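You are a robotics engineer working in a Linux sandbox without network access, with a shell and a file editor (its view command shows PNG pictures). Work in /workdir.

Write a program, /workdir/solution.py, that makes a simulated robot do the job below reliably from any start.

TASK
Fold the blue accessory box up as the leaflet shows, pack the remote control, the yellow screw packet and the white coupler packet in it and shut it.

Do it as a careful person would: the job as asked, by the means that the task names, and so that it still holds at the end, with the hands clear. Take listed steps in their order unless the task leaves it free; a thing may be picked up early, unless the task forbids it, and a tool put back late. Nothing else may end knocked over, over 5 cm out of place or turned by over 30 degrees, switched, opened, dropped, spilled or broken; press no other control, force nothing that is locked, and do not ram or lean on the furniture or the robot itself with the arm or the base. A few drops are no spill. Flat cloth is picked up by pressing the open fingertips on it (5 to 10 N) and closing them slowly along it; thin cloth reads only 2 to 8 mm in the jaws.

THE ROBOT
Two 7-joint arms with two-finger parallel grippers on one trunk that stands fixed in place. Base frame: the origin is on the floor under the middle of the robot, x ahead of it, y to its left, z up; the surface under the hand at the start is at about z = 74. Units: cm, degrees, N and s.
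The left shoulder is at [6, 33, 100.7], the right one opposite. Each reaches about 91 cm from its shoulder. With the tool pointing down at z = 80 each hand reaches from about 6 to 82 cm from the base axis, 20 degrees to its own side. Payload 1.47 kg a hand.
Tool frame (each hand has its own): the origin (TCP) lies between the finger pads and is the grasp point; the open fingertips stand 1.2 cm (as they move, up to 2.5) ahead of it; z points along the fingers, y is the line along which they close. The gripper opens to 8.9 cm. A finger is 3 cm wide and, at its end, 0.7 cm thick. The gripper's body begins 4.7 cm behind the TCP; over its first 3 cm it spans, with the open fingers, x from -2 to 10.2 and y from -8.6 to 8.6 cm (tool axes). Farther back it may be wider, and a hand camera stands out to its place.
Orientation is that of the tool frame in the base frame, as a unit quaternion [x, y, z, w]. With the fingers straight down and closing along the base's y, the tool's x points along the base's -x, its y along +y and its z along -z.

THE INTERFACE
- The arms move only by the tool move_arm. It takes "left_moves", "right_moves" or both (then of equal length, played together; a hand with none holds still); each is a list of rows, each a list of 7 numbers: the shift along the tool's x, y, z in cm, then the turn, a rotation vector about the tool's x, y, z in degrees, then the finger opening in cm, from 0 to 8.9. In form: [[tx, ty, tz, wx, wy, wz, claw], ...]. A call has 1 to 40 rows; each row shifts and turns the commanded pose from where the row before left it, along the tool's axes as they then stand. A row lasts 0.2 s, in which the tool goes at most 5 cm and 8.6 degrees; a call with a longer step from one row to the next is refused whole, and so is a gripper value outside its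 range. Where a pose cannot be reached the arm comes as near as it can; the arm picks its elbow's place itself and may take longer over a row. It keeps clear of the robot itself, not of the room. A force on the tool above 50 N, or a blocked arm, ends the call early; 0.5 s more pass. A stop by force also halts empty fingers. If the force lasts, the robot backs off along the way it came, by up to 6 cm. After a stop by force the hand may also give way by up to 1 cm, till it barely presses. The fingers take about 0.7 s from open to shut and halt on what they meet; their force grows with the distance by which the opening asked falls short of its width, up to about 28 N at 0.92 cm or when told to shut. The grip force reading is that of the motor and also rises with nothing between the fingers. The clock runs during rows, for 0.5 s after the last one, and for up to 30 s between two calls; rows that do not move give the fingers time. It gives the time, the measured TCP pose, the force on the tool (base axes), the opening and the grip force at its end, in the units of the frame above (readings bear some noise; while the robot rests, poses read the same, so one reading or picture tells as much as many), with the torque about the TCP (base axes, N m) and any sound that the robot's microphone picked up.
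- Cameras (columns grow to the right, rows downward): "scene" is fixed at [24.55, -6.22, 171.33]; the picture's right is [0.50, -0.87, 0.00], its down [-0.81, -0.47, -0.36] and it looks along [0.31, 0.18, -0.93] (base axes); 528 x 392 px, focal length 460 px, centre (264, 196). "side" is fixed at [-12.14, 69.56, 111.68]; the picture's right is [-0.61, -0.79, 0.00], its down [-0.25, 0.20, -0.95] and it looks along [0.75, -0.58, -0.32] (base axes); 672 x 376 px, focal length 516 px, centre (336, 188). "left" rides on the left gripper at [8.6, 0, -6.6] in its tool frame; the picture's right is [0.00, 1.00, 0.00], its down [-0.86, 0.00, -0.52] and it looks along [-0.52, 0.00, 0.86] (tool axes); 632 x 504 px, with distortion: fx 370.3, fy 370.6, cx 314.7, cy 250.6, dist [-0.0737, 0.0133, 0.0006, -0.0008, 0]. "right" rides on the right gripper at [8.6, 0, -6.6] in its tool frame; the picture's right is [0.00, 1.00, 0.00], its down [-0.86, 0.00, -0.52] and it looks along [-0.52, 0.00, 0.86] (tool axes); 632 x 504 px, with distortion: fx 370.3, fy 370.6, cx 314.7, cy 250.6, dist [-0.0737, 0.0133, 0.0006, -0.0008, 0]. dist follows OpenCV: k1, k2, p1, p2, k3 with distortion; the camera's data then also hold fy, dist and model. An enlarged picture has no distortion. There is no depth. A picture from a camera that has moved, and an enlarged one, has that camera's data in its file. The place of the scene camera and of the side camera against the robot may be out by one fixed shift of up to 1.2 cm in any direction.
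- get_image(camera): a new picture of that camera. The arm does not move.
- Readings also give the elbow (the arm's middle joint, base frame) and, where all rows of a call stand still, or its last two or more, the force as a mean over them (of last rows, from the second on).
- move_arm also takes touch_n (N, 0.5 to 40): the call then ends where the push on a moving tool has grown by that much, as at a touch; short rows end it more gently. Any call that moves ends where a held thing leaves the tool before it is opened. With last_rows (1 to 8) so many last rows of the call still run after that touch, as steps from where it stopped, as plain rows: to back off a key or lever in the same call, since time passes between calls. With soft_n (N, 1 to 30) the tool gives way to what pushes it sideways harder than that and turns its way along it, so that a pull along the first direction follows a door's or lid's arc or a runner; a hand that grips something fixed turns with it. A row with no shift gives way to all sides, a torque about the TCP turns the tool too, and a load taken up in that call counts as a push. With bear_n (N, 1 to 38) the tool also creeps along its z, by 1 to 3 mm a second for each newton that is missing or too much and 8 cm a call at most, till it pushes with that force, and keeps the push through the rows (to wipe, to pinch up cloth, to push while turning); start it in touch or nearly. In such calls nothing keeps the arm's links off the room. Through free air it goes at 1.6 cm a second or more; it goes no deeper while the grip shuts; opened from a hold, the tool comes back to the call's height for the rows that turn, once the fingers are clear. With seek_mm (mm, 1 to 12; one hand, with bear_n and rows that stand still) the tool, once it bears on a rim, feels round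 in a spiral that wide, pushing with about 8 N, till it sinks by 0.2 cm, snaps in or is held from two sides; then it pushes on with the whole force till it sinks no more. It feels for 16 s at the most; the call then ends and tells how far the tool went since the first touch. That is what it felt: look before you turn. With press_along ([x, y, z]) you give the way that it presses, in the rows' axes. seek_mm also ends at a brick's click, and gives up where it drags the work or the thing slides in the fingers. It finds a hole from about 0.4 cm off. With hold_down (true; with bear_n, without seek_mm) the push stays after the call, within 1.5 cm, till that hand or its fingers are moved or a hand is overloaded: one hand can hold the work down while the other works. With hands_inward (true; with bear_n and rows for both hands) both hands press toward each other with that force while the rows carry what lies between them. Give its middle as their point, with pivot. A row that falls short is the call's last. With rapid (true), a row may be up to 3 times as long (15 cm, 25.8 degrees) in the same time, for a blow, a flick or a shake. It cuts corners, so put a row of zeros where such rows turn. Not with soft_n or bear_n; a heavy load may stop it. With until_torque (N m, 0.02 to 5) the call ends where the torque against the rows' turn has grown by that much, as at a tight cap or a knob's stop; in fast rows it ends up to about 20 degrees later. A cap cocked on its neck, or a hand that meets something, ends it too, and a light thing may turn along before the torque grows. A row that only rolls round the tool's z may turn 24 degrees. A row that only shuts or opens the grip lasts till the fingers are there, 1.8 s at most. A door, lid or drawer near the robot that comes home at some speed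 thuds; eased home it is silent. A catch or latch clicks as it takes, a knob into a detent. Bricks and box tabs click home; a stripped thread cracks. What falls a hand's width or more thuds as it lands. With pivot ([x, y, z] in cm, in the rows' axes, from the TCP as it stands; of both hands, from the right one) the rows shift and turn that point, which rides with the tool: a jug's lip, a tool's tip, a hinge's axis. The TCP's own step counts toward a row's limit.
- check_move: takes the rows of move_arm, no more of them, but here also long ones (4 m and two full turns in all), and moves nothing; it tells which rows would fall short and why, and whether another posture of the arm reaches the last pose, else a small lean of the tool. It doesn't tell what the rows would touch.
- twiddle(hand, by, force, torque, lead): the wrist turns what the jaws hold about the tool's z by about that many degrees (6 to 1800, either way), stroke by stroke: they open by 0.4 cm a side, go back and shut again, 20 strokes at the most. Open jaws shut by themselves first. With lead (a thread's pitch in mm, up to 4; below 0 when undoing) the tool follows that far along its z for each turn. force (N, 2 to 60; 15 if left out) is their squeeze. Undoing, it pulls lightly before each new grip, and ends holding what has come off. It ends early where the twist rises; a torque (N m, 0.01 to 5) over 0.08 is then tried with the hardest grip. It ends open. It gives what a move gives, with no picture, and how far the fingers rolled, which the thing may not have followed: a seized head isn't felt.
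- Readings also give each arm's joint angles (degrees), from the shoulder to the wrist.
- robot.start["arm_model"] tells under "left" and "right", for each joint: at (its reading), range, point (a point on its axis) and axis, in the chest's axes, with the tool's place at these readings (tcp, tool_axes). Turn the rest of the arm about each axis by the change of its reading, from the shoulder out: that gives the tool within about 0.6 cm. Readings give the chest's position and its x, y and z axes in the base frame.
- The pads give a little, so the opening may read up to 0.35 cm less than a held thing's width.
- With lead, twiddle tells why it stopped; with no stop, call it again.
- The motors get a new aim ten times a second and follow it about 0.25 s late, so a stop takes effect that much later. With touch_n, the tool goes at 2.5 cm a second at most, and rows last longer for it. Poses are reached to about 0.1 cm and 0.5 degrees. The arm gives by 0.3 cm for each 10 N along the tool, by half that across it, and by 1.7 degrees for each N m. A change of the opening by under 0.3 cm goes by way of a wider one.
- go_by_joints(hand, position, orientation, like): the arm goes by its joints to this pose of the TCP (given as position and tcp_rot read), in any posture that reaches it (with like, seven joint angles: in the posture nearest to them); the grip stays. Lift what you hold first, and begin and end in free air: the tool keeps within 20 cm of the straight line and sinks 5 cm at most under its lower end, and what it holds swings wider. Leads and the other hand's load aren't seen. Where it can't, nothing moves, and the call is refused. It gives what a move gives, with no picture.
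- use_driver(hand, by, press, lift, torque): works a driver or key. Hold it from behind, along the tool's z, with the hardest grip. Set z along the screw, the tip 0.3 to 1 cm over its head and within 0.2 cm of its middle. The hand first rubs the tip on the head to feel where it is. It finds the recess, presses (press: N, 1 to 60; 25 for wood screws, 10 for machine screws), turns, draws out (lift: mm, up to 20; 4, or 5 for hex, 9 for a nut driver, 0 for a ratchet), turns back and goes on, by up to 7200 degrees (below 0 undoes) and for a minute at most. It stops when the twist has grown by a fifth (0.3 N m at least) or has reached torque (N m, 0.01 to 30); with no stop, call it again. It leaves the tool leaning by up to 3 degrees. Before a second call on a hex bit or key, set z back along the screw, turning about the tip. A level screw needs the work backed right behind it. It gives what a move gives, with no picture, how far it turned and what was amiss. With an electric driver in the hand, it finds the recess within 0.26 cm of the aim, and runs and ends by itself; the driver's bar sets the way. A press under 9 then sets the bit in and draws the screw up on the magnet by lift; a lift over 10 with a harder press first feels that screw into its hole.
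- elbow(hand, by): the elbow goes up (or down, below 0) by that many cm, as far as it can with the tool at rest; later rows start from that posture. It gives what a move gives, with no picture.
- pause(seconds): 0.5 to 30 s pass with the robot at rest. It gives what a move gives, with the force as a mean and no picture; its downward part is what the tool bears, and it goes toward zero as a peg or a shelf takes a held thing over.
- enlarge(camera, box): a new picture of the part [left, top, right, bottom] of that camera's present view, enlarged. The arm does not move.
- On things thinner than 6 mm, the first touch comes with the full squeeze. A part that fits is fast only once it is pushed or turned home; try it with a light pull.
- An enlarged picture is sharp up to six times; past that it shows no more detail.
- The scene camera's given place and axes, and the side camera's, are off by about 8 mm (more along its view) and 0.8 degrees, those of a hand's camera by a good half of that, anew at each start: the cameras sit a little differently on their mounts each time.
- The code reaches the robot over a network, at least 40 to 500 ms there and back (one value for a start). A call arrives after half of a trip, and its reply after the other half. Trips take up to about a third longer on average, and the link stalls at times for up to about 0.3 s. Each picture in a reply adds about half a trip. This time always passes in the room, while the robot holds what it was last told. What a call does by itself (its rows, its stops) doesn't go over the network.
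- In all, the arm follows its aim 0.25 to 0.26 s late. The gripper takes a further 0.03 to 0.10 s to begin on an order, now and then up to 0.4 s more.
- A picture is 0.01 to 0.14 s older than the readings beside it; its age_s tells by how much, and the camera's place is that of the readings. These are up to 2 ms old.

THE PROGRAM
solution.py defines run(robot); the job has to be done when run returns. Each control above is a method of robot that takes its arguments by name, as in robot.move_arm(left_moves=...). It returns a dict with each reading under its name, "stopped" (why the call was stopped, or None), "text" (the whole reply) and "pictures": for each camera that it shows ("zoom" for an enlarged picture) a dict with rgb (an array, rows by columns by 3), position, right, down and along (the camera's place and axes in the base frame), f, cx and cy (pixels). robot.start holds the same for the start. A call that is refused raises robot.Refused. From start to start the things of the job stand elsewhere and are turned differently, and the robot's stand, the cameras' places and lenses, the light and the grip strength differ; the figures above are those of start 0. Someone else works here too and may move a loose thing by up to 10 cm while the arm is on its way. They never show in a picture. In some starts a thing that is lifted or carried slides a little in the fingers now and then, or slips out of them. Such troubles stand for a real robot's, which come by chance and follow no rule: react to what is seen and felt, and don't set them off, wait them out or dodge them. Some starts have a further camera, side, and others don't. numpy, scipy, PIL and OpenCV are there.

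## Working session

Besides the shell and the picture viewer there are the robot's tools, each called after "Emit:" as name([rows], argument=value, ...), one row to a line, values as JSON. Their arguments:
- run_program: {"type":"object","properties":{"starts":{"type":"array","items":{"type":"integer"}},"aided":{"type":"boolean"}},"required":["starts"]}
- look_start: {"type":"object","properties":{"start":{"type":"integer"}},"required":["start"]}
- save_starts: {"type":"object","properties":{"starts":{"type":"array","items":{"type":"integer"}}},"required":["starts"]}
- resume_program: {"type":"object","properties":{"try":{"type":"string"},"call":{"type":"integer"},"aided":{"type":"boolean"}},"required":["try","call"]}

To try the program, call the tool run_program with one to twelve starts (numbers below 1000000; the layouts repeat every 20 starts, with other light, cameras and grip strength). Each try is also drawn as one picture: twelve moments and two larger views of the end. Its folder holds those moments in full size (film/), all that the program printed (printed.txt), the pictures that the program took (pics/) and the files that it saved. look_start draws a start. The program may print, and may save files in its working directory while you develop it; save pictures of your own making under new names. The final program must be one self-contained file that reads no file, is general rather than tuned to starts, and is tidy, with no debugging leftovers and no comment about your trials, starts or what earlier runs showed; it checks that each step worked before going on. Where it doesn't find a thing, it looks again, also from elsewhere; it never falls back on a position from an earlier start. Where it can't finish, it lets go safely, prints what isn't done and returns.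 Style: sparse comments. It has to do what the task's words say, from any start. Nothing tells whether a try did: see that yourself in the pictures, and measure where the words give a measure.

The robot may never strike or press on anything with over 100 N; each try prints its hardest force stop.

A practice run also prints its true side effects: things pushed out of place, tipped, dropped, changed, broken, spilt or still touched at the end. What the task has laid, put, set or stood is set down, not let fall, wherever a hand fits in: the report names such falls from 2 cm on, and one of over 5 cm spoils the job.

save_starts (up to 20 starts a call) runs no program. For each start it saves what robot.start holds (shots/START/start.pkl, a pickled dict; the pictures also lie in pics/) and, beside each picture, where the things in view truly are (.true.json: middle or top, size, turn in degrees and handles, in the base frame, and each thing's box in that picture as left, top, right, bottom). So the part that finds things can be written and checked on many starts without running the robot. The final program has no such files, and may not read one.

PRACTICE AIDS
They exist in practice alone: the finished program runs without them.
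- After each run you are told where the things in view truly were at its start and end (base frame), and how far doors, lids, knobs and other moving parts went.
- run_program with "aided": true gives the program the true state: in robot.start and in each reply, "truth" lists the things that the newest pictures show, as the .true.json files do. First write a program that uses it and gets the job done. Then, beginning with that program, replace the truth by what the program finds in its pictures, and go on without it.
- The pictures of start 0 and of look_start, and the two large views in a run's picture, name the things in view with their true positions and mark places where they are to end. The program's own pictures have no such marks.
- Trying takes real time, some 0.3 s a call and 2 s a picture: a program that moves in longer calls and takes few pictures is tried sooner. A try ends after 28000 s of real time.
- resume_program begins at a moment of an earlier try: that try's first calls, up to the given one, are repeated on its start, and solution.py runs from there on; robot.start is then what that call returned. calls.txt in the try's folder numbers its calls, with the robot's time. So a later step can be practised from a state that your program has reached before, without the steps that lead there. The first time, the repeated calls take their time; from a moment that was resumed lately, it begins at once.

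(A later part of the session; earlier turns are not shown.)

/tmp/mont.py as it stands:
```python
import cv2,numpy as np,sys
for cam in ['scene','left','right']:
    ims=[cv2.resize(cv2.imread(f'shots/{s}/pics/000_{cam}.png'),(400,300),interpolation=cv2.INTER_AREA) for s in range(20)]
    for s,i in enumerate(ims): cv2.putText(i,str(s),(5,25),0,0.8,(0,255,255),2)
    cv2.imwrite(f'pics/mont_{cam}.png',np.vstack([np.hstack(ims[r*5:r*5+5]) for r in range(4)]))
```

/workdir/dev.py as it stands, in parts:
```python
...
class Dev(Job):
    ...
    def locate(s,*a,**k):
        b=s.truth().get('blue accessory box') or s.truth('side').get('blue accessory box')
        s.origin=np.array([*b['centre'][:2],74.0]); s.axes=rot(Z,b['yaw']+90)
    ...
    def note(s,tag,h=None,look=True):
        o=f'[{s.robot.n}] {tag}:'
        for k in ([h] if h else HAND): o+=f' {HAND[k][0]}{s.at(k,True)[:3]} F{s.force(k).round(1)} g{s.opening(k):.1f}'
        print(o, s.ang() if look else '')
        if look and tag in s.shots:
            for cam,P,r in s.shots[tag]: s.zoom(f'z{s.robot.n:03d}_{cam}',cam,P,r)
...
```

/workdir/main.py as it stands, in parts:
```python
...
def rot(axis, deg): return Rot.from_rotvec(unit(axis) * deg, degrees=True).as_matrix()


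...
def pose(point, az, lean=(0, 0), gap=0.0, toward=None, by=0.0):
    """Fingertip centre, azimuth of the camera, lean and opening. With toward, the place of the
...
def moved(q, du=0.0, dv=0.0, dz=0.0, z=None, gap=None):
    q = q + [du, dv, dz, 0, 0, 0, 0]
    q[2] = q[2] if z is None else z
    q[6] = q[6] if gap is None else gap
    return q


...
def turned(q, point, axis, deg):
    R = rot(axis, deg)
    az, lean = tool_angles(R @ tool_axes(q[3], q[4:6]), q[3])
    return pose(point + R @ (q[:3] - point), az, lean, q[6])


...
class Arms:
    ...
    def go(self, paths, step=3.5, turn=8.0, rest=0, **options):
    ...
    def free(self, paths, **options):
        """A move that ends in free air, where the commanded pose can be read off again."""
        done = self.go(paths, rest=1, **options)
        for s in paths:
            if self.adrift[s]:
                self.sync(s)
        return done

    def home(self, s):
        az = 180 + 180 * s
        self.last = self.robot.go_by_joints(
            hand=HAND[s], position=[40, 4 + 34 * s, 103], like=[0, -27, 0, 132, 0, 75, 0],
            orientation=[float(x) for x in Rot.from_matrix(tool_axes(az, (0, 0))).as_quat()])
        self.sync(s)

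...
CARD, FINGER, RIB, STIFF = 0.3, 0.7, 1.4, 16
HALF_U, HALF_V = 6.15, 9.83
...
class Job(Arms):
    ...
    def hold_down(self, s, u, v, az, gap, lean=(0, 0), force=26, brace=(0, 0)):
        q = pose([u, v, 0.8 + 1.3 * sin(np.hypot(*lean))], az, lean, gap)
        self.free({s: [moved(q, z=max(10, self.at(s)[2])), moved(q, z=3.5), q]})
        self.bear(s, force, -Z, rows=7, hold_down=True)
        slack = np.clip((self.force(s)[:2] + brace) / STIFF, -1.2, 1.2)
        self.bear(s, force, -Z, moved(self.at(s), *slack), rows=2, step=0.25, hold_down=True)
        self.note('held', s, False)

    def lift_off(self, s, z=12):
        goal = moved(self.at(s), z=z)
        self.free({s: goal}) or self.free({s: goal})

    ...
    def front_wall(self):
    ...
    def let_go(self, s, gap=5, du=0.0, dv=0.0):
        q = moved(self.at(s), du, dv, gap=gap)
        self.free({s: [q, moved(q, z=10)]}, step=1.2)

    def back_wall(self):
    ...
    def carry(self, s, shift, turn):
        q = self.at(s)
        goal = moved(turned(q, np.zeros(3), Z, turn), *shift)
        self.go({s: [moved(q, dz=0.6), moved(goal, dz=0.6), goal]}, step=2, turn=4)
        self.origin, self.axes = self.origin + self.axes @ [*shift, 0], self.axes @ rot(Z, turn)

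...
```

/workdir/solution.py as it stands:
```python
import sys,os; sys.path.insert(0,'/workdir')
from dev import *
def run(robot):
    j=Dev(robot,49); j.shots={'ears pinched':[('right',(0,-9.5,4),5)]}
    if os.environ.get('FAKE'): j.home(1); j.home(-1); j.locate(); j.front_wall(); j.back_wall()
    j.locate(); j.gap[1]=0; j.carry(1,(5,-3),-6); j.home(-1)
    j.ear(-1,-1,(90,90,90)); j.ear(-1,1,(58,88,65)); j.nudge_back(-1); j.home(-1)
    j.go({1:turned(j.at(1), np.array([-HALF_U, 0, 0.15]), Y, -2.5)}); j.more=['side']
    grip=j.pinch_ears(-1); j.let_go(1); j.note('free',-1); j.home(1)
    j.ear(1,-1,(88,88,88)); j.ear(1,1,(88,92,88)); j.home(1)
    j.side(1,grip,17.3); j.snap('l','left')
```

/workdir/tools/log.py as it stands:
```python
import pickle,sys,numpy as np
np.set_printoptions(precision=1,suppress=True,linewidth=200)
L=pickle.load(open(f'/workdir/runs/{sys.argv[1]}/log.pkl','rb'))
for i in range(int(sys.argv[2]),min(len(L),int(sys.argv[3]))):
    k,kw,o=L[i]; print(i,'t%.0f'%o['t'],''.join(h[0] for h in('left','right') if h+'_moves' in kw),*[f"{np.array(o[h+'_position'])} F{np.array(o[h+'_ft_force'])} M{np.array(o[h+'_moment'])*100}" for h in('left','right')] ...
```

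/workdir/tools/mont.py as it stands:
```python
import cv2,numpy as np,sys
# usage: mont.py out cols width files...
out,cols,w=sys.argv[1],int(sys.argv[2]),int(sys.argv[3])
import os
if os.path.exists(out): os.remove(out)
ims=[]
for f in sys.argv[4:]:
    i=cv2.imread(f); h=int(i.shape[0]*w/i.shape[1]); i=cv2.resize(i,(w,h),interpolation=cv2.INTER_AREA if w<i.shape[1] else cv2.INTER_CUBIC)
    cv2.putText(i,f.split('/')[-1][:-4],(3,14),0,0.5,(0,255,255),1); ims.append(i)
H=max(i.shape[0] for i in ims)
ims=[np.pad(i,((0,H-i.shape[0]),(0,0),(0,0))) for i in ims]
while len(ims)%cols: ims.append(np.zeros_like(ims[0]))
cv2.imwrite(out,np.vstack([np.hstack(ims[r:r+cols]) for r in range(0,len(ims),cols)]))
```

```bash
cd /workdir; ls; ls tools; ls runs; cat tools/dry.sh
```

```text
__pycache__
dev.py
lib.py
main.py
pics
runs
shots
solution.py
start0
tools
arm.py
dry.sh
fake.py
log.py
main_rollunder.py
mont.py
rect.py
002_start0
003_start4
004_start0
005_start0
006_start0
007_start0
008_start0
009_start0
010_start0
011_start0
012_start0
013_start0
014_start0
015_start0
016_start0
017_start0
018_start0
019_start0
020_start0
021_start0
022_start0
023_start0
024_start0
025_start0
026_start0
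027_start0
028_start0
029_start0
030_start0
031_start0
032_start0
033_start0
034_start0
035_start0
036_start0
export OMP_NUM_THREADS=1 OPENBLAS_NUM_THREADS=1; J6=${J6:--99} python3 /workdir/tools/fake.py "$@" 2>&1 | grep -v '^[1-9][0-9]* t[0-9]* $' | cut -c1-${W:-220}
```

Emit:
resume_program(try="028_start0", call=49, aided=true)

```text
start 0: the program ran to its end; ended at 209 s after 66 calls; force stops 4, the hardest at 57 N; side effects: accessory box right front ear is still touched; accessory box right back ear is still touched; accessory box left side is still touched; accessory box left roll is still touched; accessory box left inner is still touched; picture: runs/037_start0/film.png
truly, at the start (base frame, cm): blue accessory box middle [38.7, 15.6, 74.1], turned -89.0 degrees; remote control middle [59.8, -2.4, 75.8], turned -82.0 degrees; blue accessory box inside top [39.1, 15.6, 74.3], turned -89.0 degrees; yellow screw packet middle [60.9, -9.7, 75.8], turned -82.0 degrees; white coupler packet middle [62.0, -17.1, 75.8], turned -82.0 degrees; blue accessory box left outer wall middle [38.4, 29.1, 74.1], turned to 0.0 degrees (shut 90.0, open 0.0); blue accessory box back wall middle [48.5, 15.8, 74.1], turned to -0.0 degrees (shut 90.0, open 0.0); blue accessory box left back ear middle [48.1, 28.1, 74.1], turned to 0.0 degrees (shut 90.0, open 0.0); blue accessory box left wall top middle [38.3, 33.1, 74.1], turned to 0.0 degrees (shut 90.0, open 0.0); blue accessory box front wall middle [28.9, 15.4, 74.1], turned to 0.0 degrees (shut 90.0, open 0.0); blue accessory box left front ear middle [28.7, 27.7, 74.1], turned to -0.0 degrees (shut 90.0, open 0.0); blue accessory box left inner wall middle [38.2, 37.0, 74.1], turned to 0.0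 degrees (shut 90.0, open 0.0); blue accessory box lid middle [58.1, 16.0, 74.1], turned to -0.0 degrees (shut 90.0, open 0.0); blue accessory box right inner wall middle [39.1, -5.8, 74.1], turned to 0.0 degrees (shut 90.0, open 0.0); blue accessory box left lid wing middle [57.9, 27.5, 74.1], turned to 0.0 degrees (shut 90.0, open 0.0); red t-shirt middle [37.0, -37.0, 77.3]
truly, at the end (base frame, cm): blue accessory box middle [45.0, 12.1, 74.1], turned -96.0 degrees; remote control middle [60.5, -2.1, 75.8], turned -82.0 degrees; blue accessory box inside top [45.4, 12.0, 74.3], turned -96.0 degrees; yellow screw packet middle [61.1, -9.6, 75.8], turned -82.0 degrees; white coupler packet middle [62.1, -17.1, 75.8], turned -82.0 degrees; blue accessory box left wall top middle [46.0, 21.6, 81.6], turned to 71.1 degrees (shut 90.0, open 0.0); blue accessory box left outer wall middle [46.1, 21.9, 77.8], turned to 89.6 degrees (shut 90.0, open 0.0); blue accessory box right front ear middle [40.6, 3.1, 77.6], turned to 91.5 degrees (shut 90.0, open 0.0); blue accessory box left inner wall middle [45.6, 17.8, 80.8], turned to 33.8 degrees (shut 90.0, open 0.0); blue accessory box right back ear middle [47.9, 2.3, 78.1], turned to 92.0 degrees (shut 90.0, open 0.0); blue accessory box right outer wall middle [43.4, -1.3, 74.2], turned to 0.3 degrees (shut 90.0, open 0.0); blue accessory box left back ear middle [50.0, 20.8, 78.1], turned to 95.0 degrees (shut 90.0, open 0.0); blue accessory box right wall top middle [43.0, -5.3, 74.2], turned to 1.0 degrees (shut 90.0, open 0.0); blue accessory box front wall middle [38.9, 12.8, 77.8], turned to 91.2 degrees (shut 90.0, open 0.0); blue accessory box back wall middle [51.7, 11.3, 77.8], turned to 79.9 degrees (shut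 90.0, open 0.0); blue accessory box left lid wing middle [54.6, 22.5, 87.3], turned to 0.1 degrees (shut 90.0, open 0.0)
truly, parts that move: blue accessory box left outer wall turns from 90 (shut) to 0 (open) degrees: 0 at the start, -0.1 to 90.4 on the way, 89.6 at the end; blue accessory box back wall turns from 90 (shut) to 0 (open) degrees: -0 at the start, -0 to 92.2 on the way, 79.9 at the end; blue accessory box left back ear turns from 90 (shut) to 0 (open) degrees: 0 at the start, 0 to 154.8 on the way, 95 at the end; blue accessory box left wall top turns from 90 (shut) to 0 (open) degrees: 0 at the start, 0 to 75 on the way, 71.1 at the end; blue accessory box front wall turns from 90 (shut) to 0 (open) degrees: 0 at the start, 0 to 92.2 on the way, 91.2 at the end; blue accessory box left front ear turns from 90 (shut) to 0 (open) degrees: -0 at the start, -1.2 to 172 on the way, 96 at the end; blue accessory box left inner wall turns from 90 (shut) to 0 (open) degrees: 0 at the start, 0 to 34 on the way, 33.8 at the end; blue accessory box lid turns from 90 (shut) to 0 (open) degrees: -0 at the start, -0.5 to 2.2 on the way, 0.7 at the end
 r[-3.15 -6.3   2.21] F[2.3 0.3 1.2] g0.0 bw=60 fw=90 rfe=172 box[ 0.  -0.1  0.2] y0 t0
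[58] ear over: r[ 4.77 -6.03  3.2 ] F[-0.8 -0.4  0.4] g0.0 bw=60 fw=90 rbe=155 rfe=95 box[0.1 0.  0.1] y0 t0
[62] nudged: r[  6.93 -11.57  12.63] F[ 0.9 -0.2  0.3] g0.0 l=2 rlw=4 bw=92 fw=90 rbe=85 rfe=95 box[0.1 0.  0.2] y0 t0
[64] nudged: r[ 13.55 -21.87  10.41] F[-0.5 -0.4 -0.3] g0.0 bw=74 fw=90 rbe=85 rfe=95 box[0.1 0.  0.1] y0 t0
[69] ears pinched: r[ 0.1  -9.63  2.15] F[-0.2  0.9 -0. ] g0.3 bw=74 fw=88 rbe=89 rfe=89 box[0.1 0.  0.1] y0 t0
[74] ears down: l[-6.09  2.91  3.18] F[ 3.1 -0.6  8.1] g0.3 r[ 0.14 -9.36  1.87] F[-4.8 -1.6 25.3] g0.3 bw=75 fw=89 rbe=92 rfe=92 box[0.1 0.  0.1] y0 t0
[77] free: r[ 0.13 -9.52  1.48] F[-2.8 -1.1 18. ] g0.3 bw=79 fw=92 rbe=90 rfe=90 box[ 0.1 -0.1  0.1] y0 t0
[82] ear over: l[-3.33  6.23  2.43] F[2.4 1.1 1.4] g0.0 bw=79 fw=92 rbe=90 lfe=172 rfe=91 box[ 0.  -0.2  0.1] y2 t0
[87] ear over: l[3.33 6.26 2.4 ] F[-0.9 -0.1  0. ] g0.0 bw=80 fw=92 lbe=155 rbe=90 lfe=100 rfe=91 box[ 0.  -0.2  0.1] y2 t0
[94] side 60: l[-1.92 16.94 10.72] F[-0.5  0.5 -0.3] g0.0 r[-0.   -9.62  1.4 ] F[-2.5 -4.6 17.7] g0.3 bw=80 liw=6 low=57 fw=92 lwt=6 rbe=90 rfe=90 box[-0.1 -0.2  0.1] y1 t0
[97] roll 90: l[-1.92  9.06  7.48] F[0.7 1.5 2.5] g7.0 bw=80 liw=21 low=90 fw=92 lwt=64 rbe=90 lfe=96 rfe=90 box[-0.1 -0.2  0.1] y0 t0
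[100] roll 120: l[0.02 8.26 5.89] F[2.1 2.  5.9] g5.0 bw=80 liw=17 low=89 fw=92 lwt=75 rbe=91 rfe=90 box[0.3 0.  0.1] y-1 t0
   >> 103 stopped in row 8 (left hand): the force on the tool passed its limit at 50 N (the readings are from after the stop)
[103] squeezed: l[0.67 8.39 4.92] F[-16.7  15.3  47. ] g4.1 bw=80 liw=25 low=90 fw=92 lwt=67 rbe=91 rfe=91 box[ 0.6 -0.3  0.1] y-2 t0
   >> 106 stopped in row 4 (left hand): the force on the tool passed its limit at 57 N (the readings are from after the stop)
[106] squeezed: l[1.07 8.35 4.67] F[-0.5  2.6  2.8] g3.7 bw=80 liw=26 low=90 fw=92 lwt=69 rbe=92 rfe=92 box[ 0.8 -0.6  0.1] y-2 t0
   >> 109 stopped in row 7 (left hand): the force on the tool passed its limit at 57 N (the readings are from after the stop)
[109] squeezed: l[1.18 8.79 4.29] F[-11.6   4.4  43.8] g3.0 bw=80 liw=34 low=90 fw=91 lwt=71 rbe=92 rfe=92 box[ 0.8 -0.6  0.2] y-2 t0
   >> 112 stopped in row 2 (left hand): the force on the tool passed its limit at 52 N (the readings are from after the stop)
[112] shut: l[1.56 8.82 4.35] F[-4.6  2.9 12.6] g3.0 bw=80 liw=34 low=90 fw=91 lwt=71 rbe=92 rfe=92 box[ 1.1 -0.6  0.1] y-2 t0
```

```bash
cd /workdir; ls runs/037_start0 runs/037_start0/film runs/037_start0/pics | head -80; head -20 runs/037_start0/printed.txt
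```

```text
runs/037_start0:
calls.txt
film
film.png
l.png
log.pkl
pics
printed.txt
solution.py
z071_right.png

runs/037_start0/film:
00_94s.png
01_104s.png
02_117s.png
03_123s.png
04_136s.png
05_148s.png
06_166s.png
07_178s.png
08_192s.png
09_200s.png
10_207s.png
11_209s.png

runs/037_start0/pics:
068_scene.json
068_scene.png
075_scene.json
075_scene.png
081_scene.json
081_scene.png
086_scene.json
086_scene.png
088_scene.json
088_scene.png
094_scene.json
094_scene.png
095_side.json
095_side.png
096_right.json
096_right.png
097_zoom.json
097_zoom.png
099_scene.json
099_scene.png
100_side.json
100_side.png
102_scene.json
102_scene.png
103_side.json
103_side.png
108_scene.json
108_scene.png
109_side.json
109_side.png
114_scene.json
114_scene.png
115_side.json
115_side.png
122_scene.json
122_scene.png
123_side.json
123_side.png
125_scene.json
125_scene.png
126_side.json
126_side.png
128_scene.json
128_scene.png
129_side.json
129_side.png
131_scene.json
131_scene.png
132_side.json
132_side.png
134_scene.json
134_scene.png
135_side.json
135_side.png
[54] ear over: r[-3.15 -6.3   2.21] F[2.3 0.3 1.2] g0.0 bw=60 fw=90 rfe=172 box[ 0.  -0.1  0.2] y0 t0
[58] ear over: r[ 4.77 -6.03  3.2 ] F[-0.8 -0.4  0.4] g0.0 bw=60 fw=90 rbe=155 rfe=95 box[0.1 0.  0.1] y0 t0
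[62] nudged: r[  6.93 -11.57  12.63] F[ 0.9 -0.2  0.3] g0.0 l=2 rlw=4 bw=92 fw=90 rbe=85 rfe=95 box[0.1 0.  0.2] y0 t0
[64] nudged: r[ 13.55 -21.87  10.41] F[-0.5 -0.4 -0.3] g0.0 bw=74 fw=90 rbe=85 rfe=95 box[0.1 0.  0.1] y0 t0
[69] ears pinched: r[ 0.1  -9.63  2.15] F[-0.2  0.9 -0. ] g0.3 bw=74 fw=88 rbe=89 rfe=89 box[0.1 0.  0.1] y0 t0
[74] ears down: l[-6.09  2.91  3.18] F[ 3.1 -0.6  8.1] g0.3 r[ 0.14 -9.36  1.87] F[-4.8 -1.6 25.3] g0.3 bw=75 fw=89 rbe=92 rfe=92 box[0.1 0.  0.1] y0 t0
[77] free: r[ 0.13 -9.52  1.48] F[-2.8 -1.1 18. ] g0.3 bw=79 fw=92 rbe=90 rfe=90 box[ 0.1 -0.1  0.1] y0 t0
[82] ear over: l[-3.33  6.23  2.43] F[2.4 1.1 1.4] g0.0 bw=79 fw=92 rbe=90 lfe=172 rfe=91 box[ 0.  -0.2  0.1] y2 t0
[87] ear over: l[3.33 6.26 2.4 ] F[-0.9 -0.1  0. ] g0.0 bw=80 fw=92 lbe=155 rbe=90 lfe=100 rfe=91 box[ 0.  -0.2  0.1] y2 t0
[94] side 60: l[-1.92 16.94 10.72] F[-0.5  0.5 -0.3] g0.0 r[-0.   -9.62  1.4 ] F[-2.5 -4.6 17.7] g0.3 bw=80 liw=6 low=57 fw=92 lwt=6 rbe=90 rfe=90 box[-0.1 -0.2  0.1] y1 t0
[97] roll 90: l[-1.92  9.06  7.48] F[0.7 1.5 2.5] g7.0 bw=80 liw=21 low=90 fw=92 lwt=64 rbe=90 lfe=96 rfe=90 box[-0.1 -0.2  0.1] y0 t0
[100] roll 120: l[0.02 8.26 5.89] F[2.1 2.  5.9] g5.0 bw=80 liw=17 low=89 fw=92 lwt=75 rbe=91 rfe=90 box[0.3 0.  0.1] y-1 t0
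   >> 103 stopped in row 8 (left hand): the force on the tool passed its limit at 50 N (the readings are from after the stop)
[103] squeezed: l[0.67 8.39 4.92] F[-16.7  15.3  47. ] g4.1 bw=80 liw=25 low=90 fw=92 lwt=67 rbe=91 rfe=91 box[ 0.6 -0.3  0.1] y-2 t0
   >> 106 stopped in row 4 (left hand): the force on the tool passed its limit at 57 N (the readings are from after the stop)
[106] squeezed: l[1.07 8.35 4.67] F[-0.5  2.6  2.8] g3.7 bw=80 liw=26 low=90 fw=92 lwt=69 rbe=92 rfe=92 box[ 0.8 -0.6  0.1] y-2 t0
   >> 109 stopped in row 7 (left hand): the force on the tool passed its limit at 57 N (the readings are from after the stop)
[109] squeezed: l[1.18 8.79 4.29] F[-11.6   4.4  43.8] g3.0 bw=80 liw=34 low=90 fw=91 lwt=71 rbe=92 rfe=92 box[ 0.8 -0.6  0.2] y-2 t0
   >> 112 stopped in row 2 (left hand): the force on the tool passed its limit at 52 N (the readings are from after the stop)
[112] shut: l[1.56 8.82 4.35] F[-4.6  2.9 12.6] g3.0 bw=80 liw=34 low=90 fw=91 lwt=71 rbe=92 rfe=92 box[ 1.1 -0.6  0.1] y-2 t0
```

View /workdir/runs/037_start0/film.png

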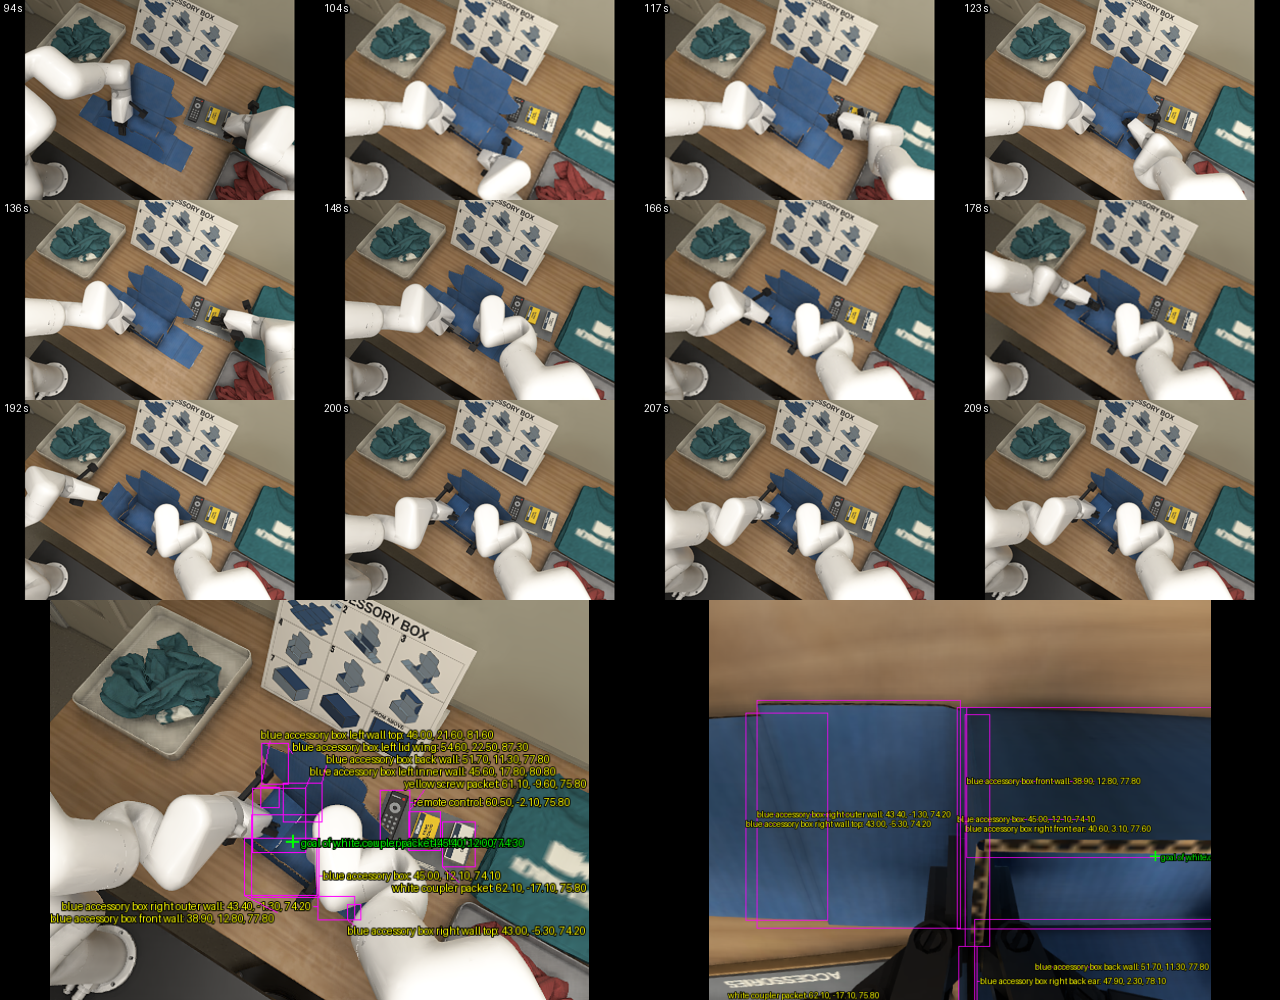

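```bash
cd /workdir; python3 tools/mont.py /tmp/m.png 2 640 runs/037_start0/z071_right.png runs/037_start0/l.png runs/037_start0/pics/135_side.png runs/037_start0/pics/103_side.png; python3 tools/log.py 037_start0 15 30 | cut -c1-250
```

```text
15 t148 r [37.9 17.  79.5] F[-1.   1.1  9. ] M[20.  2. 11.] [43.6  3.1 78.6] F[-1.5  1.6  0.5] M[ 9. -2. -4.]
16 t152 r [38.  16.9 79.5] F[ 2.5 -0.4  9.1] M[-16.  58.  -3.] [43.4  3.4 78.3] F[-4.7 -0.8 24.8] M[-12.  16.   7.]
17 t154 l [37.6 16.9 85.6] F[0.1 0.2 1.2] M[1. 2. 2.] [43.4  3.3 77.9] F[-2.9 -0.9 18. ] M[-6.  8.  0.]
18 t157  [ 40.   38.  103.1] F[-0.5  1.2  0.1] M[-1. -5. -3.] [43.4  3.3 77.9] F[-2.4 -0.7 17.8] M[-6. 18. -4.]
19 t160 l [36.1 28.2 79.4] F[ 0.9 -0.3 -0.6] M[-3. -2. -1.] [43.4  3.3 77.9] F[-2.4 -0.6 17.9] M[-5.  9.  0.]
20 t166 l [40.6 20.3 78.6] F[2.8 0.5 1.5] M[-2. 11. -2.] [43.5  3.2 77.9] F[-0.5 -1.8 16.3] M[-6.  9. 17.]
21 t169 l [39.4 31.3 89.2] F[ 0.  -1.   0.4] M[-3.  1.  0.] [43.5  3.2 77.9] F[-0.3 -1.7 17. ] M[-5. 22. 24.]
22 t172 l [54.4 27.9 78.8] F[ 0.   0.6 -0.2] M[-1. -3. -1.] [43.5  3.2 77.9] F[-1.  -1.4 16.8] M[-9. -4. 22.]
23 t178 l [47.3 20.7 77.8] F[-1.8  0.3  0.3] M[ 1.  0. -3.] [43.5  3.2 77.9] F[-0.7 -2.  16.8] M[-7. 23. 25.]
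24 t182 l [45.1 36.2 84.7] F[-0.1  0.   0.2] M[-1.  2.  1.] [43.5  3.2 77.9] F[ 1.  -1.5 16. ] M[-8. 10. 12.]
25 t184  [ 39.9  38.  103. ] F[ 0.3 -0.4  0.3] M[ 2. -1.  3.] [43.5  3.2 77.9] F[ 0.7 -2.1 15.8] M[-5. -1. 10.]
26 t186 lr [43.9 42.1 95.7] F[-0.9  0.5 -0.5] M[-1.  4. -1.] [43.   2.1 78.7] F[ 0.5 -0.5 -0.2] M[-11.   1.  -4.]
27 t188 l [43.5 37.3 81.3] F[ 0.  -1.2  0.1] M[ 0. -1. -2.] [43.1  2.1 78.7] F[ 0.7 -0.6  0.4] M[-10.  -1.   3.]
28 t191 lr [42.2 31.  86.6] F[-0.5  0.5 -0.3] M[ 1. -1.  0.] [43.2  3.2 77.8] F[-2.8 -4.4 17.7] M[-6. 20. 14.]
29 t197 l [41.9 22.6 83. ] F[0.8 1.4 2.5] M[-10.   0.   1.] [43.2  3.2 77.8] F[-2.8 -3.7 17.6] M[-2. 18.  9.]
```

View /tmp/m.png

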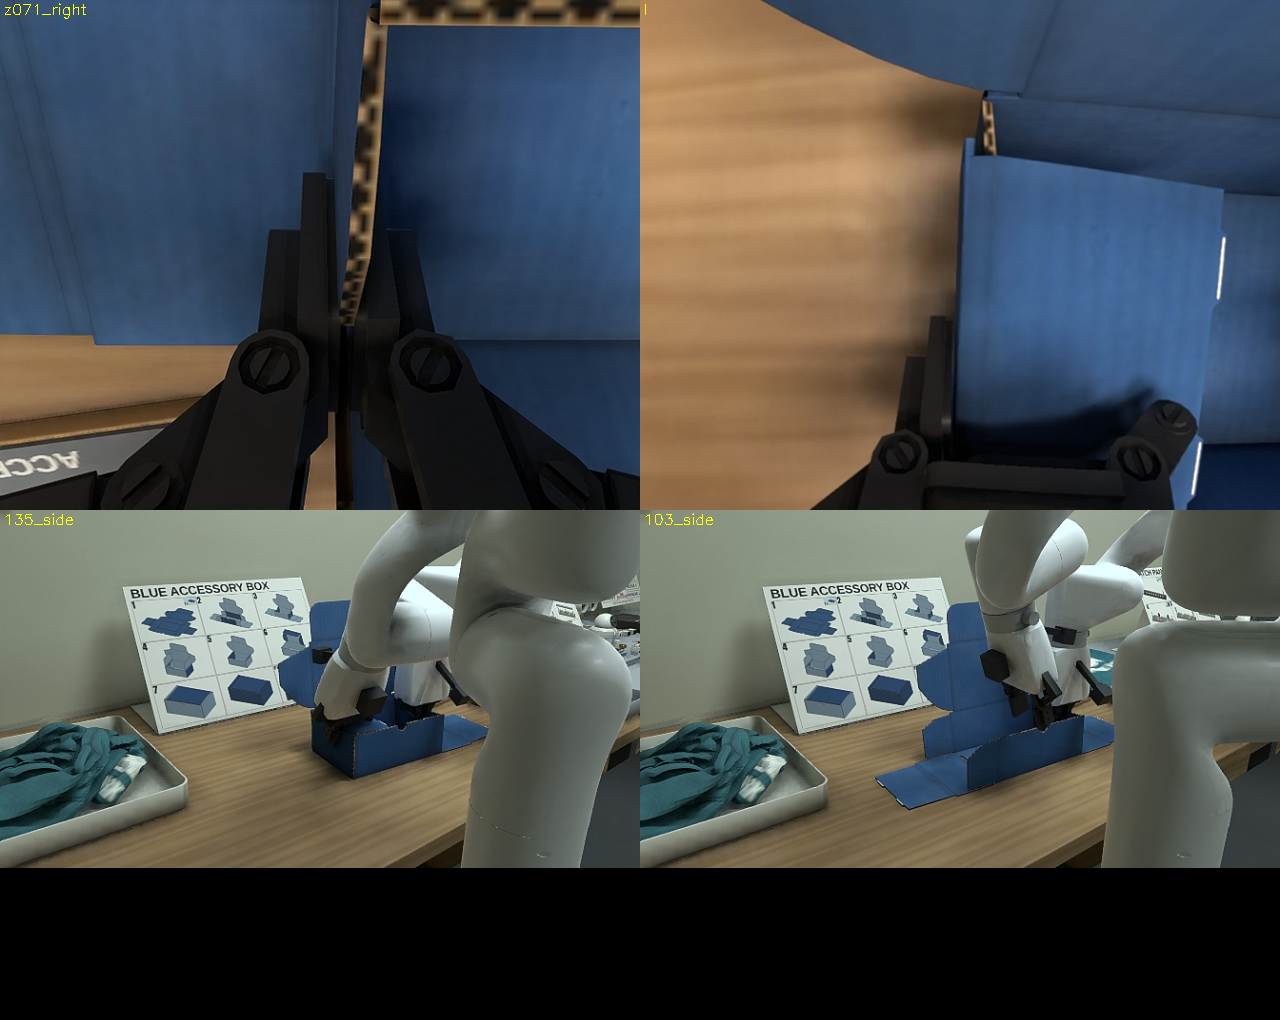

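```bash
cd /workdir; grep -h -E "fw=1[2-9][0-9]|bw=1[2-9][0-9]" runs/*/printed.txt | cut -c1-220 | head -40; grep -l -E "fw=1[3-9][0-9]|bw=1[3-9][0-9]" runs/*/printed.txt
```

```text
     box[39.8,16.3,74.1] fw=123
[15] front over: r[-3.17 -6.95  3.95] F[-5.2 -0.8  2.6] g0.0 rfe=-2 fw=135 lfe=-2 box[ 0.1 -0.1  0.1] y1 t0
[17] front over: r[-3.06 -6.87  3.92] F[-3.2  0.7  3.2] g0.0 rfe=-2 fw=135 lfe=-2 box[ 0.1 -0.   0.1] y1 t0
[30] back 60: l[10.38  6.1   7.62] F[3.2 2.4 1.7] g0.0 fw=137 lbe=12 bw=9 llw=8 rfe=-3 lfe=-3 box[-1.8  0.1  4.8] y0 t48
[34] back 90: l[6.12 6.1  7.3 ] F[2.6 1.3 3.5] g0.0 fw=135 lbe=42 bw=35 lfe=-2 llw=5 l=2 box[-1.6  0.2  4.6] y0 t45
[41] back over: l[16.01  3.14 11.61] F[-0.3  0.6  4.5] g0.2 fw=-30 l=3 bw=136 box[10.3  0.1  4.5] y0 t139
[46] front over: l[-3.96  3.05  2.38] F[-1.9 -0.1  8.1] g0.2 fw=136 lfe=-2 bw=60 rfe=-2 box[-0.1  0.1  0.1] y0 t0
runs/021_start0/printed.txt
runs/024_start0/printed.txt
runs/026_start0/printed.txt
runs/028_start0/printed.txt
```

```bash
cd /workdir; cat runs/028_start0/printed.txt | cut -c1-200; cat runs/028_start0/calls.txt | cut -c1-100 | head -60
```

```text
[25] pinched: l[-5.94  3.03  3.35] F[-0.2  0.   0.4] g0.3 fw=90 box[0.2 0.1 0.2] y0 t0
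[29] held: r[12.05 -4.82  0.3 ] F[-1.1 -1.6 18. ] g0.0 
[30] back 50: l[-1.51  3.04 12.75] F[-1.8 -0.4 -0.2] g0.3 r[12.05 -4.81  0.31] F[-0.9 -1.9 18.3] g0.0 fw=41 bw=49 box[2.4 0.1 4.9] y0 t49
[32] back 88: l[ 6.28  3.04 15.65] F[-2.6  2.9 -2.8] g0.3 r[12.06 -4.81  0.3 ] F[-2.6 -1.2 20.1] g0.0 fw=8 bw=88 box[6.2 0.1 6.3] y0 t88
[36] pressed: l[ 6.46  3.03 15.66] F[-2.5  3.2  5.1] g0.3 
[38] back 112: l[11.87  2.85 15.32] F[-0.6 -2.4  7.6] g0.3 bw=102 box[ 9.9 -0.   6.2] y-1 t102
[41] back over: l[16.01  3.14 11.61] F[-0.3  0.6  4.5] g0.2 fw=-30 l=3 bw=136 box[10.3  0.1  4.5] y0 t139
[44] back done: l[-6.28  2.92  3.35] F[-1.  -0.6  9.3] g0.2 fw=90 bw=60 box[-0.1  0.   0.1] y0 t0
[46] front over: l[-3.96  3.05  2.38] F[-1.9 -0.1  8.1] g0.2 fw=136 lfe=-2 bw=60 rfe=-2 box[-0.1  0.1  0.1] y0 t0
[49] front done: l[-6.09  3.03  3.35] F[-1.9 -0.2  7.3] g0.2 fw=90 bw=60 box[0.  0.1 0.1] y0 t0
1 3.5 s go_by_joints
2 7.4 s go_by_joints
3 7.5 s get_image
4 11.2 s move_arm
5 13.0 s move_arm
6 15.2 s move_arm
7 17.1 s move_arm
8 18.9 s move_arm
9 21.4 s move_arm
10 23.4 s move_arm
11 26.7 s move_arm
12 26.8 s get_image
13 28.9 s move_arm
14 29.0 s get_image
15 32.5 s move_arm
16 32.7 s get_image
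17 39.8 s move_arm
18 39.9 s get_image
19 42.4 s move_arm
20 43.4 s move_arm
21 44.4 s move_arm
22 44.5 s get_image
23 48.4 s move_arm
24 52.6 s move_arm
25 54.6 s move_arm
26 54.8 s get_image
27 57.5 s move_arm
28 59.7 s move_arm
29 61.2 s move_arm
30 63.9 s move_arm
31 64.0 s get_image
32 66.3 s move_arm
33 66.4 s get_image
34 66.6 s get_image
35 66.8 s enlarge
36 68.7 s move_arm
37 72.2 s move_arm
38 74.6 s move_arm
39 74.7 s get_image
40 74.9 s enlarge
41 81.4 s move_arm
42 81.6 s get_image
43 81.9 s enlarge
44 88.0 s move_arm
45 88.1 s get_image
46 94.2 s move_arm
47 94.3 s get_image
48 94.5 s enlarge
49 97.1 s move_arm
50 97.3 s get_image
```

```bash
cd /workdir; cat tools/fake.py; cat tools/arm.py | head -80
```

```text
# dry run of solution.py on a kinematic robot: crashes, long rows, reach and arm-arm clearance.  usage: fake.py [layouts|all] 
import sys,pickle,runpy,json,os,io,contextlib,numpy as np
sys.path.insert(0,'/workdir/tools')
from arm import *
class Refused(Exception): pass
class Fake:
    Refused=Refused
    def __init__(s,n):
        s.start=pickle.load(open(f'/workdir/shots/{n}/start.pkl','rb')); s.s=dict(s.start); s.s['text']=''; s.s['stopped']=None
        t=json.load(open(f'/workdir/shots/{n}/pics/000_scene.true.json')); s.s['truth']=t if isinstance(t,list) else t['things']; s.t=0
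        s.q={h:np.radians(s.s[h+'_joint angles']) for h in M}; s.off=np.array(s.s['chest position'])-CH; s.bad={}; s.n=0
        s.sp={h:spheres(h,s.q[h],8) for h in M}
    def where(s):
        f=sys._getframe(); o=''
        while f:
            if f.f_code.co_filename.endswith(('main.py','solution.py')) and f.f_code.co_name not in('go','free','bear','run','hold_down','lift_off','fly'): o=o or f'{f.f_code.co_name}:{f.f_lineno}'
            f=f.f_back
        return o
    def flag(s,kind,val,txt):
        k=(s.where(),kind)
        if k not in s.bad or val<s.bad[k][0]: s.bad[k]=(val,txt)
    def move_arm(s,left_moves=None,right_moves=None,**k):
        s.s=dict(s.s); s.n+=1; R={h:r for h,r in(('left',left_moves),('right',right_moves)) if r}; n=len(left_moves or right_moves); assert n<=40
        for i in range(n):
            for h,rows in R.items():
                r=rows[i]; p=np.array(s.s[h+'_position'],float); Q=Rot.from_quat(s.s[h+'_tcp_rot'])
                assert np.linalg.norm(r[:3])<=5 and np.linalg.norm(r[3:6])<=8.6 and 0<=r[6]<=8.9,(h,r)
                p=p+Q.apply(r[:3]); Q=Q*Rot.from_rotvec(r[3:6],degrees=True)
                s.s[h+'_position']=p; s.s[h+'_tcp_rot']=Q.as_quat(); s.s[h+'_finger_gap']=r[6]
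                if np.abs(r[:6]).max()<1e-3: continue
                qo=s.q[h]; s.q[h]=q=ik(h,s.q[h],p-s.off,Q.as_matrix(),2); s.sp[h]=sp=spheres(h,q,r[6]); s.s[h+'_joint angles']=np.degrees(q)
                m=np.degrees(np.minimum(q-M[h]['rng'][:,0],M[h]['rng'][:,1]-q)); m[3]=min(np.degrees(q[3])-25,m[3])
                if m.min()<4: s.flag('J'+h[0],m.min(),f'{h[0]}J{m.argmin()+1}={np.degrees(q[m.argmin()]):.0f}')
                if np.degrees(q[5])<int(os.environ.get('J6',12)): s.flag('J6'+h[0],q[5],f'{h[0]}J6={np.degrees(q[5]):.0f}')
                if i and np.degrees(abs(q-qo).max())>25: s.flag('jump'+h[0],-abs(q-qo).max(),f'{h[0]}jump{np.degrees(abs(q-qo).max()):.0f}')
                if abs(swivel(h,q))>70: s.flag('sw'+h[0],-abs(swivel(h,q)),f'{h[0]}sw{swivel(h,q):.0f}')
                z=[(c[2]-r_-74,nm) for c,r_,nm in zip(*sp) if nm not in('base','finger')]
                if min(z)[0]<0.8: s.flag('z'+h[0],min(z)[0],f'{h[0]}{min(z)[1]} low {min(z)[0]:.1f}')
                own=[j for j,nm in enumerate(sp[2]) if nm in('base',)],[j for j,nm in enumerate(sp[2]) if nm in('wrist','body','cam','knuckle','finger')]
                c=clear(*[(sp[0][j],sp[1][j],[sp[2][x] for x in j]) for j in own])
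                if c[0]<2: s.flag('self'+h[0],c[0],f'{h[0]}self {c[0]:.1f}')
            c=clear(s.sp['left'],s.sp['right'])
            if c[0]<float(os.environ.get('C',1.2)): s.flag('c',c[0],'%.1f %s/%s'%c)
        s.t+=0.5+0.2*n
        return s.s
    def go_by_joints(s,hand,position,orientation,like=None):
        s.s=dict(s.s); q=np.radians(like) if like is not None else s.q[hand]
        s.q[hand]=q=ik(hand,q,np.array(position)-s.off,Rot.from_quat(orientation).as_matrix(),30); s.sp[hand]=spheres(hand,q,8)
        s.s[hand+'_position']=np.array(position,float); s.s[hand+'_tcp_rot']=orientation; s.s[hand+'_joint angles']=np.degrees(q); s.t+=4
        return s.s
    def get_image(s,camera): return s.s
    def pause(s,seconds): return s.s
    def enlarge(s,camera,box): return dict(pictures=dict(zoom=dict(rgb=np.zeros((4,4,3),np.uint8))))
def one(n):
    f=Fake(n)
    with contextlib.redirect_stdout(io.StringIO()): runpy.run_path('/workdir/solution.py')['run'](f)
    return f'{n} t{f.t:.0f} '+'; '.join(f'{k[0]} {v[1]}' for k,v in f.bad.items())
if __name__=='__main__':
    os.chdir('/tmp'); os.environ['FAKE']='1'; a=sys.argv[1:] or ['0']
    import multiprocessing as mp
    for o in mp.Pool(2).imap(one,range(20) if a==['all'] else map(int,a)): print(o)
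import sys,pickle,numpy as np
from scipy.spatial.transform import Rotation as Rot
AM=pickle.load(open('/workdir/shots/0/start.pkl','rb'))['arm_model']
CH=np.array([0,0,100.7])
def rodr(a,t):
    K=np.array([[0,-a[2],a[1]],[a[2],0,-a[0]],[-a[1],a[0],0]]); return np.eye(3)+np.sin(t)*K+(1-np.cos(t))*K@K
M={h:dict(at=np.radians(m['at']),P=np.array(m['point']),A=np.array(m['axis'])/np.linalg.norm(m['axis'],axis=1)[:,None],tcp=np.array(m['tcp']),R=np.array(m['tool_axes']).T,rng=np.radians(m['range'])) for h,m in AM.items()}
def fk(h,q):
    m=M[h]; R=np.eye(3); t=np.zeros(3); P=[];A=[]
    for i in range(7):
        p=R@m['P'][i]+t; a=R@m['A'][i]; P.append(p+CH); A.append(a)
        D=rodr(a,q[i]-m['at'][i]); R=D@R; t=D@(t-p)+p
    return R@m['tcp']+t+CH,R@m['R'],np.array(P),np.array(A)
def jac(p,P,A): return np.vstack([np.cross(A,p-P).T,30*A.T])
def swivel(h,q):
    p,R,P,A=fk(h,q); S,E,W=P[0],P[3],P[5]; n=(W-S)/np.linalg.norm(W-S); e=E-S-n*(n@(E-S)); up=np.array([0,0,1.])-n*n[2]
    return np.degrees(np.arctan2(np.cross(up,e)@n,up@e))

def ik(h,q,p,R,n=3):
    for _ in range(n):
        p0,R0,P,A=fk(h,q); e=np.r_[p-p0,30*Rot.from_matrix(R@R0.T).as_rotvec()]
        J=jac(p0,P,A); Ji=J.T@np.linalg.inv(J@J.T+0.5*np.eye(6)); q=q+Ji@e+(np.eye(7)-Ji@J)@(M[h]['at']-q)*0.003
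        q=np.clip(q,M[h]['rng'][:,0],M[h]['rng'][:,1])
    return q
def seg(a,b,r,n,name): return [(a+(b-a)*t,r,name) for t in np.linspace(0,1,n)]
def spheres(h,q,gap):
    p,R,P,A=fk(h,q); S,E,W=P[0],P[3],P[5]; foot=W+A[4]*((E-W)@A[4]); top=p+R[:,2]*((W-p)@R[:,2]); T=lambda x,y,z:p+R@[x,y,z]
    o=seg(S-[0,0,27],S,6.3,5,'base')+seg(S,P[2],5.2,8,'upper')+seg(E-A[3]*3,E+A[3]*3,5.2,2,'elbow')+seg(E,foot,4.6,2,'elbow')+seg(foot,W,4.4,10,'fore')
    o+=seg(W-A[5]*2,W+A[5]*2,4.6,2,'wrist')+seg(top-R[:,2]*1.5,T(0,0,-15),4.2,4,'wrist')+[(T(8.6,0,-7.8),2.5,'cam'),(T(5,0,-10),2,'cam')]
    t=2.44-1.24*(gap/8.9)**2
    for s in(1,-1):
        o+=[(T(0,s*1.4,-8.6),3.9,'body'),(T(0,s*1.4,-12),3.9,'body'),(T(0,s*(gap/2+.2),t-1.3),1.4,'finger'),(T(0,s*(gap/2+1.4),t-5.5),1.9,'finger'),(T(0,s*(gap*.38+3.3),-7),2,'knuckle')]
    return np.array([x[0] for x in o]),np.array([x[1] for x in o]),[x[2] for x in o]
def clear(a,b):
    D=np.linalg.norm(a[0][:,None]-b[0][None],axis=2)-a[1][:,None]-b[1][None]; i,j=np.unravel_index(D.argmin(),D.shape); return D[i,j],a[2][i],b[2][j]
if __name__=='__main__':
    L=pickle.load(open(sys.argv[1] if sys.argv[1:] else '/workdir/runs/023_start0/log.pkl','rb'))
    for i,(k,kw,o) in enumerate(L):
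        c=clear(*[spheres(h,np.radians(o[h+'_joint angles']),o[h+'_finger_gap']) for h in('left','right')])
        if c[0]<5: print(i,'%.1f L %s R %s'%c,'meet' if 'other arm' in o['text'] else '',np.round(o['left_ft_force']),np.round(o['right_ft_force']))
```

```bash
cd /workdir
cat > solution.py <<'E'
import sys,os; sys.path.insert(0,'/workdir')
from dev import *
def run(robot):
    j=Dev(robot,41)
    if os.environ.get('FAKE'): j.home(1); j.home(-1); j.locate(); j.front_wall(); j.back_wall()
    j.origin=np.array([38.7,15.6,74]); j.axes=rot(Z,1); j.gap[1]=0
    grip=pose([-HALF_U,3,3.4],270,(0,20))
    front, back = np.array([-HALF_U, 0, 0.15]), np.array([HALF_U, 0, 0.15])
    def swung(a):
        q = turned(grip, front, Y, np.interp(a, [70, 135,160], [0, 18,26]))
        return moved(q, *(back + rot(Y, a) @ (front - back) - front))
    for a in (143,150,157):
        j.go({1:swung(a)},step=0.6,rest=4); j.note('over',1)
    j.free({1: [swung(a) for a in range(150, -1, -10)]}, step=2); j.note('back done',1)
    j.carry(1,(5,-3),-6); j.note('carried',1)
    j.let_go(1); j.note('free',1); j.home(1); j.home(-1)
    j.hold_down(-1,3.3,-1,-90,0,(-10,-18),22)
    hinge=np.array([-HALF_U,3,0.15])
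    def push(a, r=5.8):
        return pose(hinge + rot(Y, a) @ [-r, 0, -0.15], 450, (-15, 15), 0, X, FINGER)
    j.free({1:[moved(push(60),z=15),push(60)]})
    j.go({1:[push(a) for a in (75,90,105,120,130)]},step=1,rest=3); j.note('front')
    for a in (140,148,156):
        j.go({1:push(a)},step=0.5,rest=4); j.note('front')
    j.free({1:[push(a) for a in (135,120,100,80,60)]+[moved(push(60),z=15)]}); j.lift_off(-1); j.note('end')
E
sh tools/dry.sh 0
```

```text
0 t146 
```

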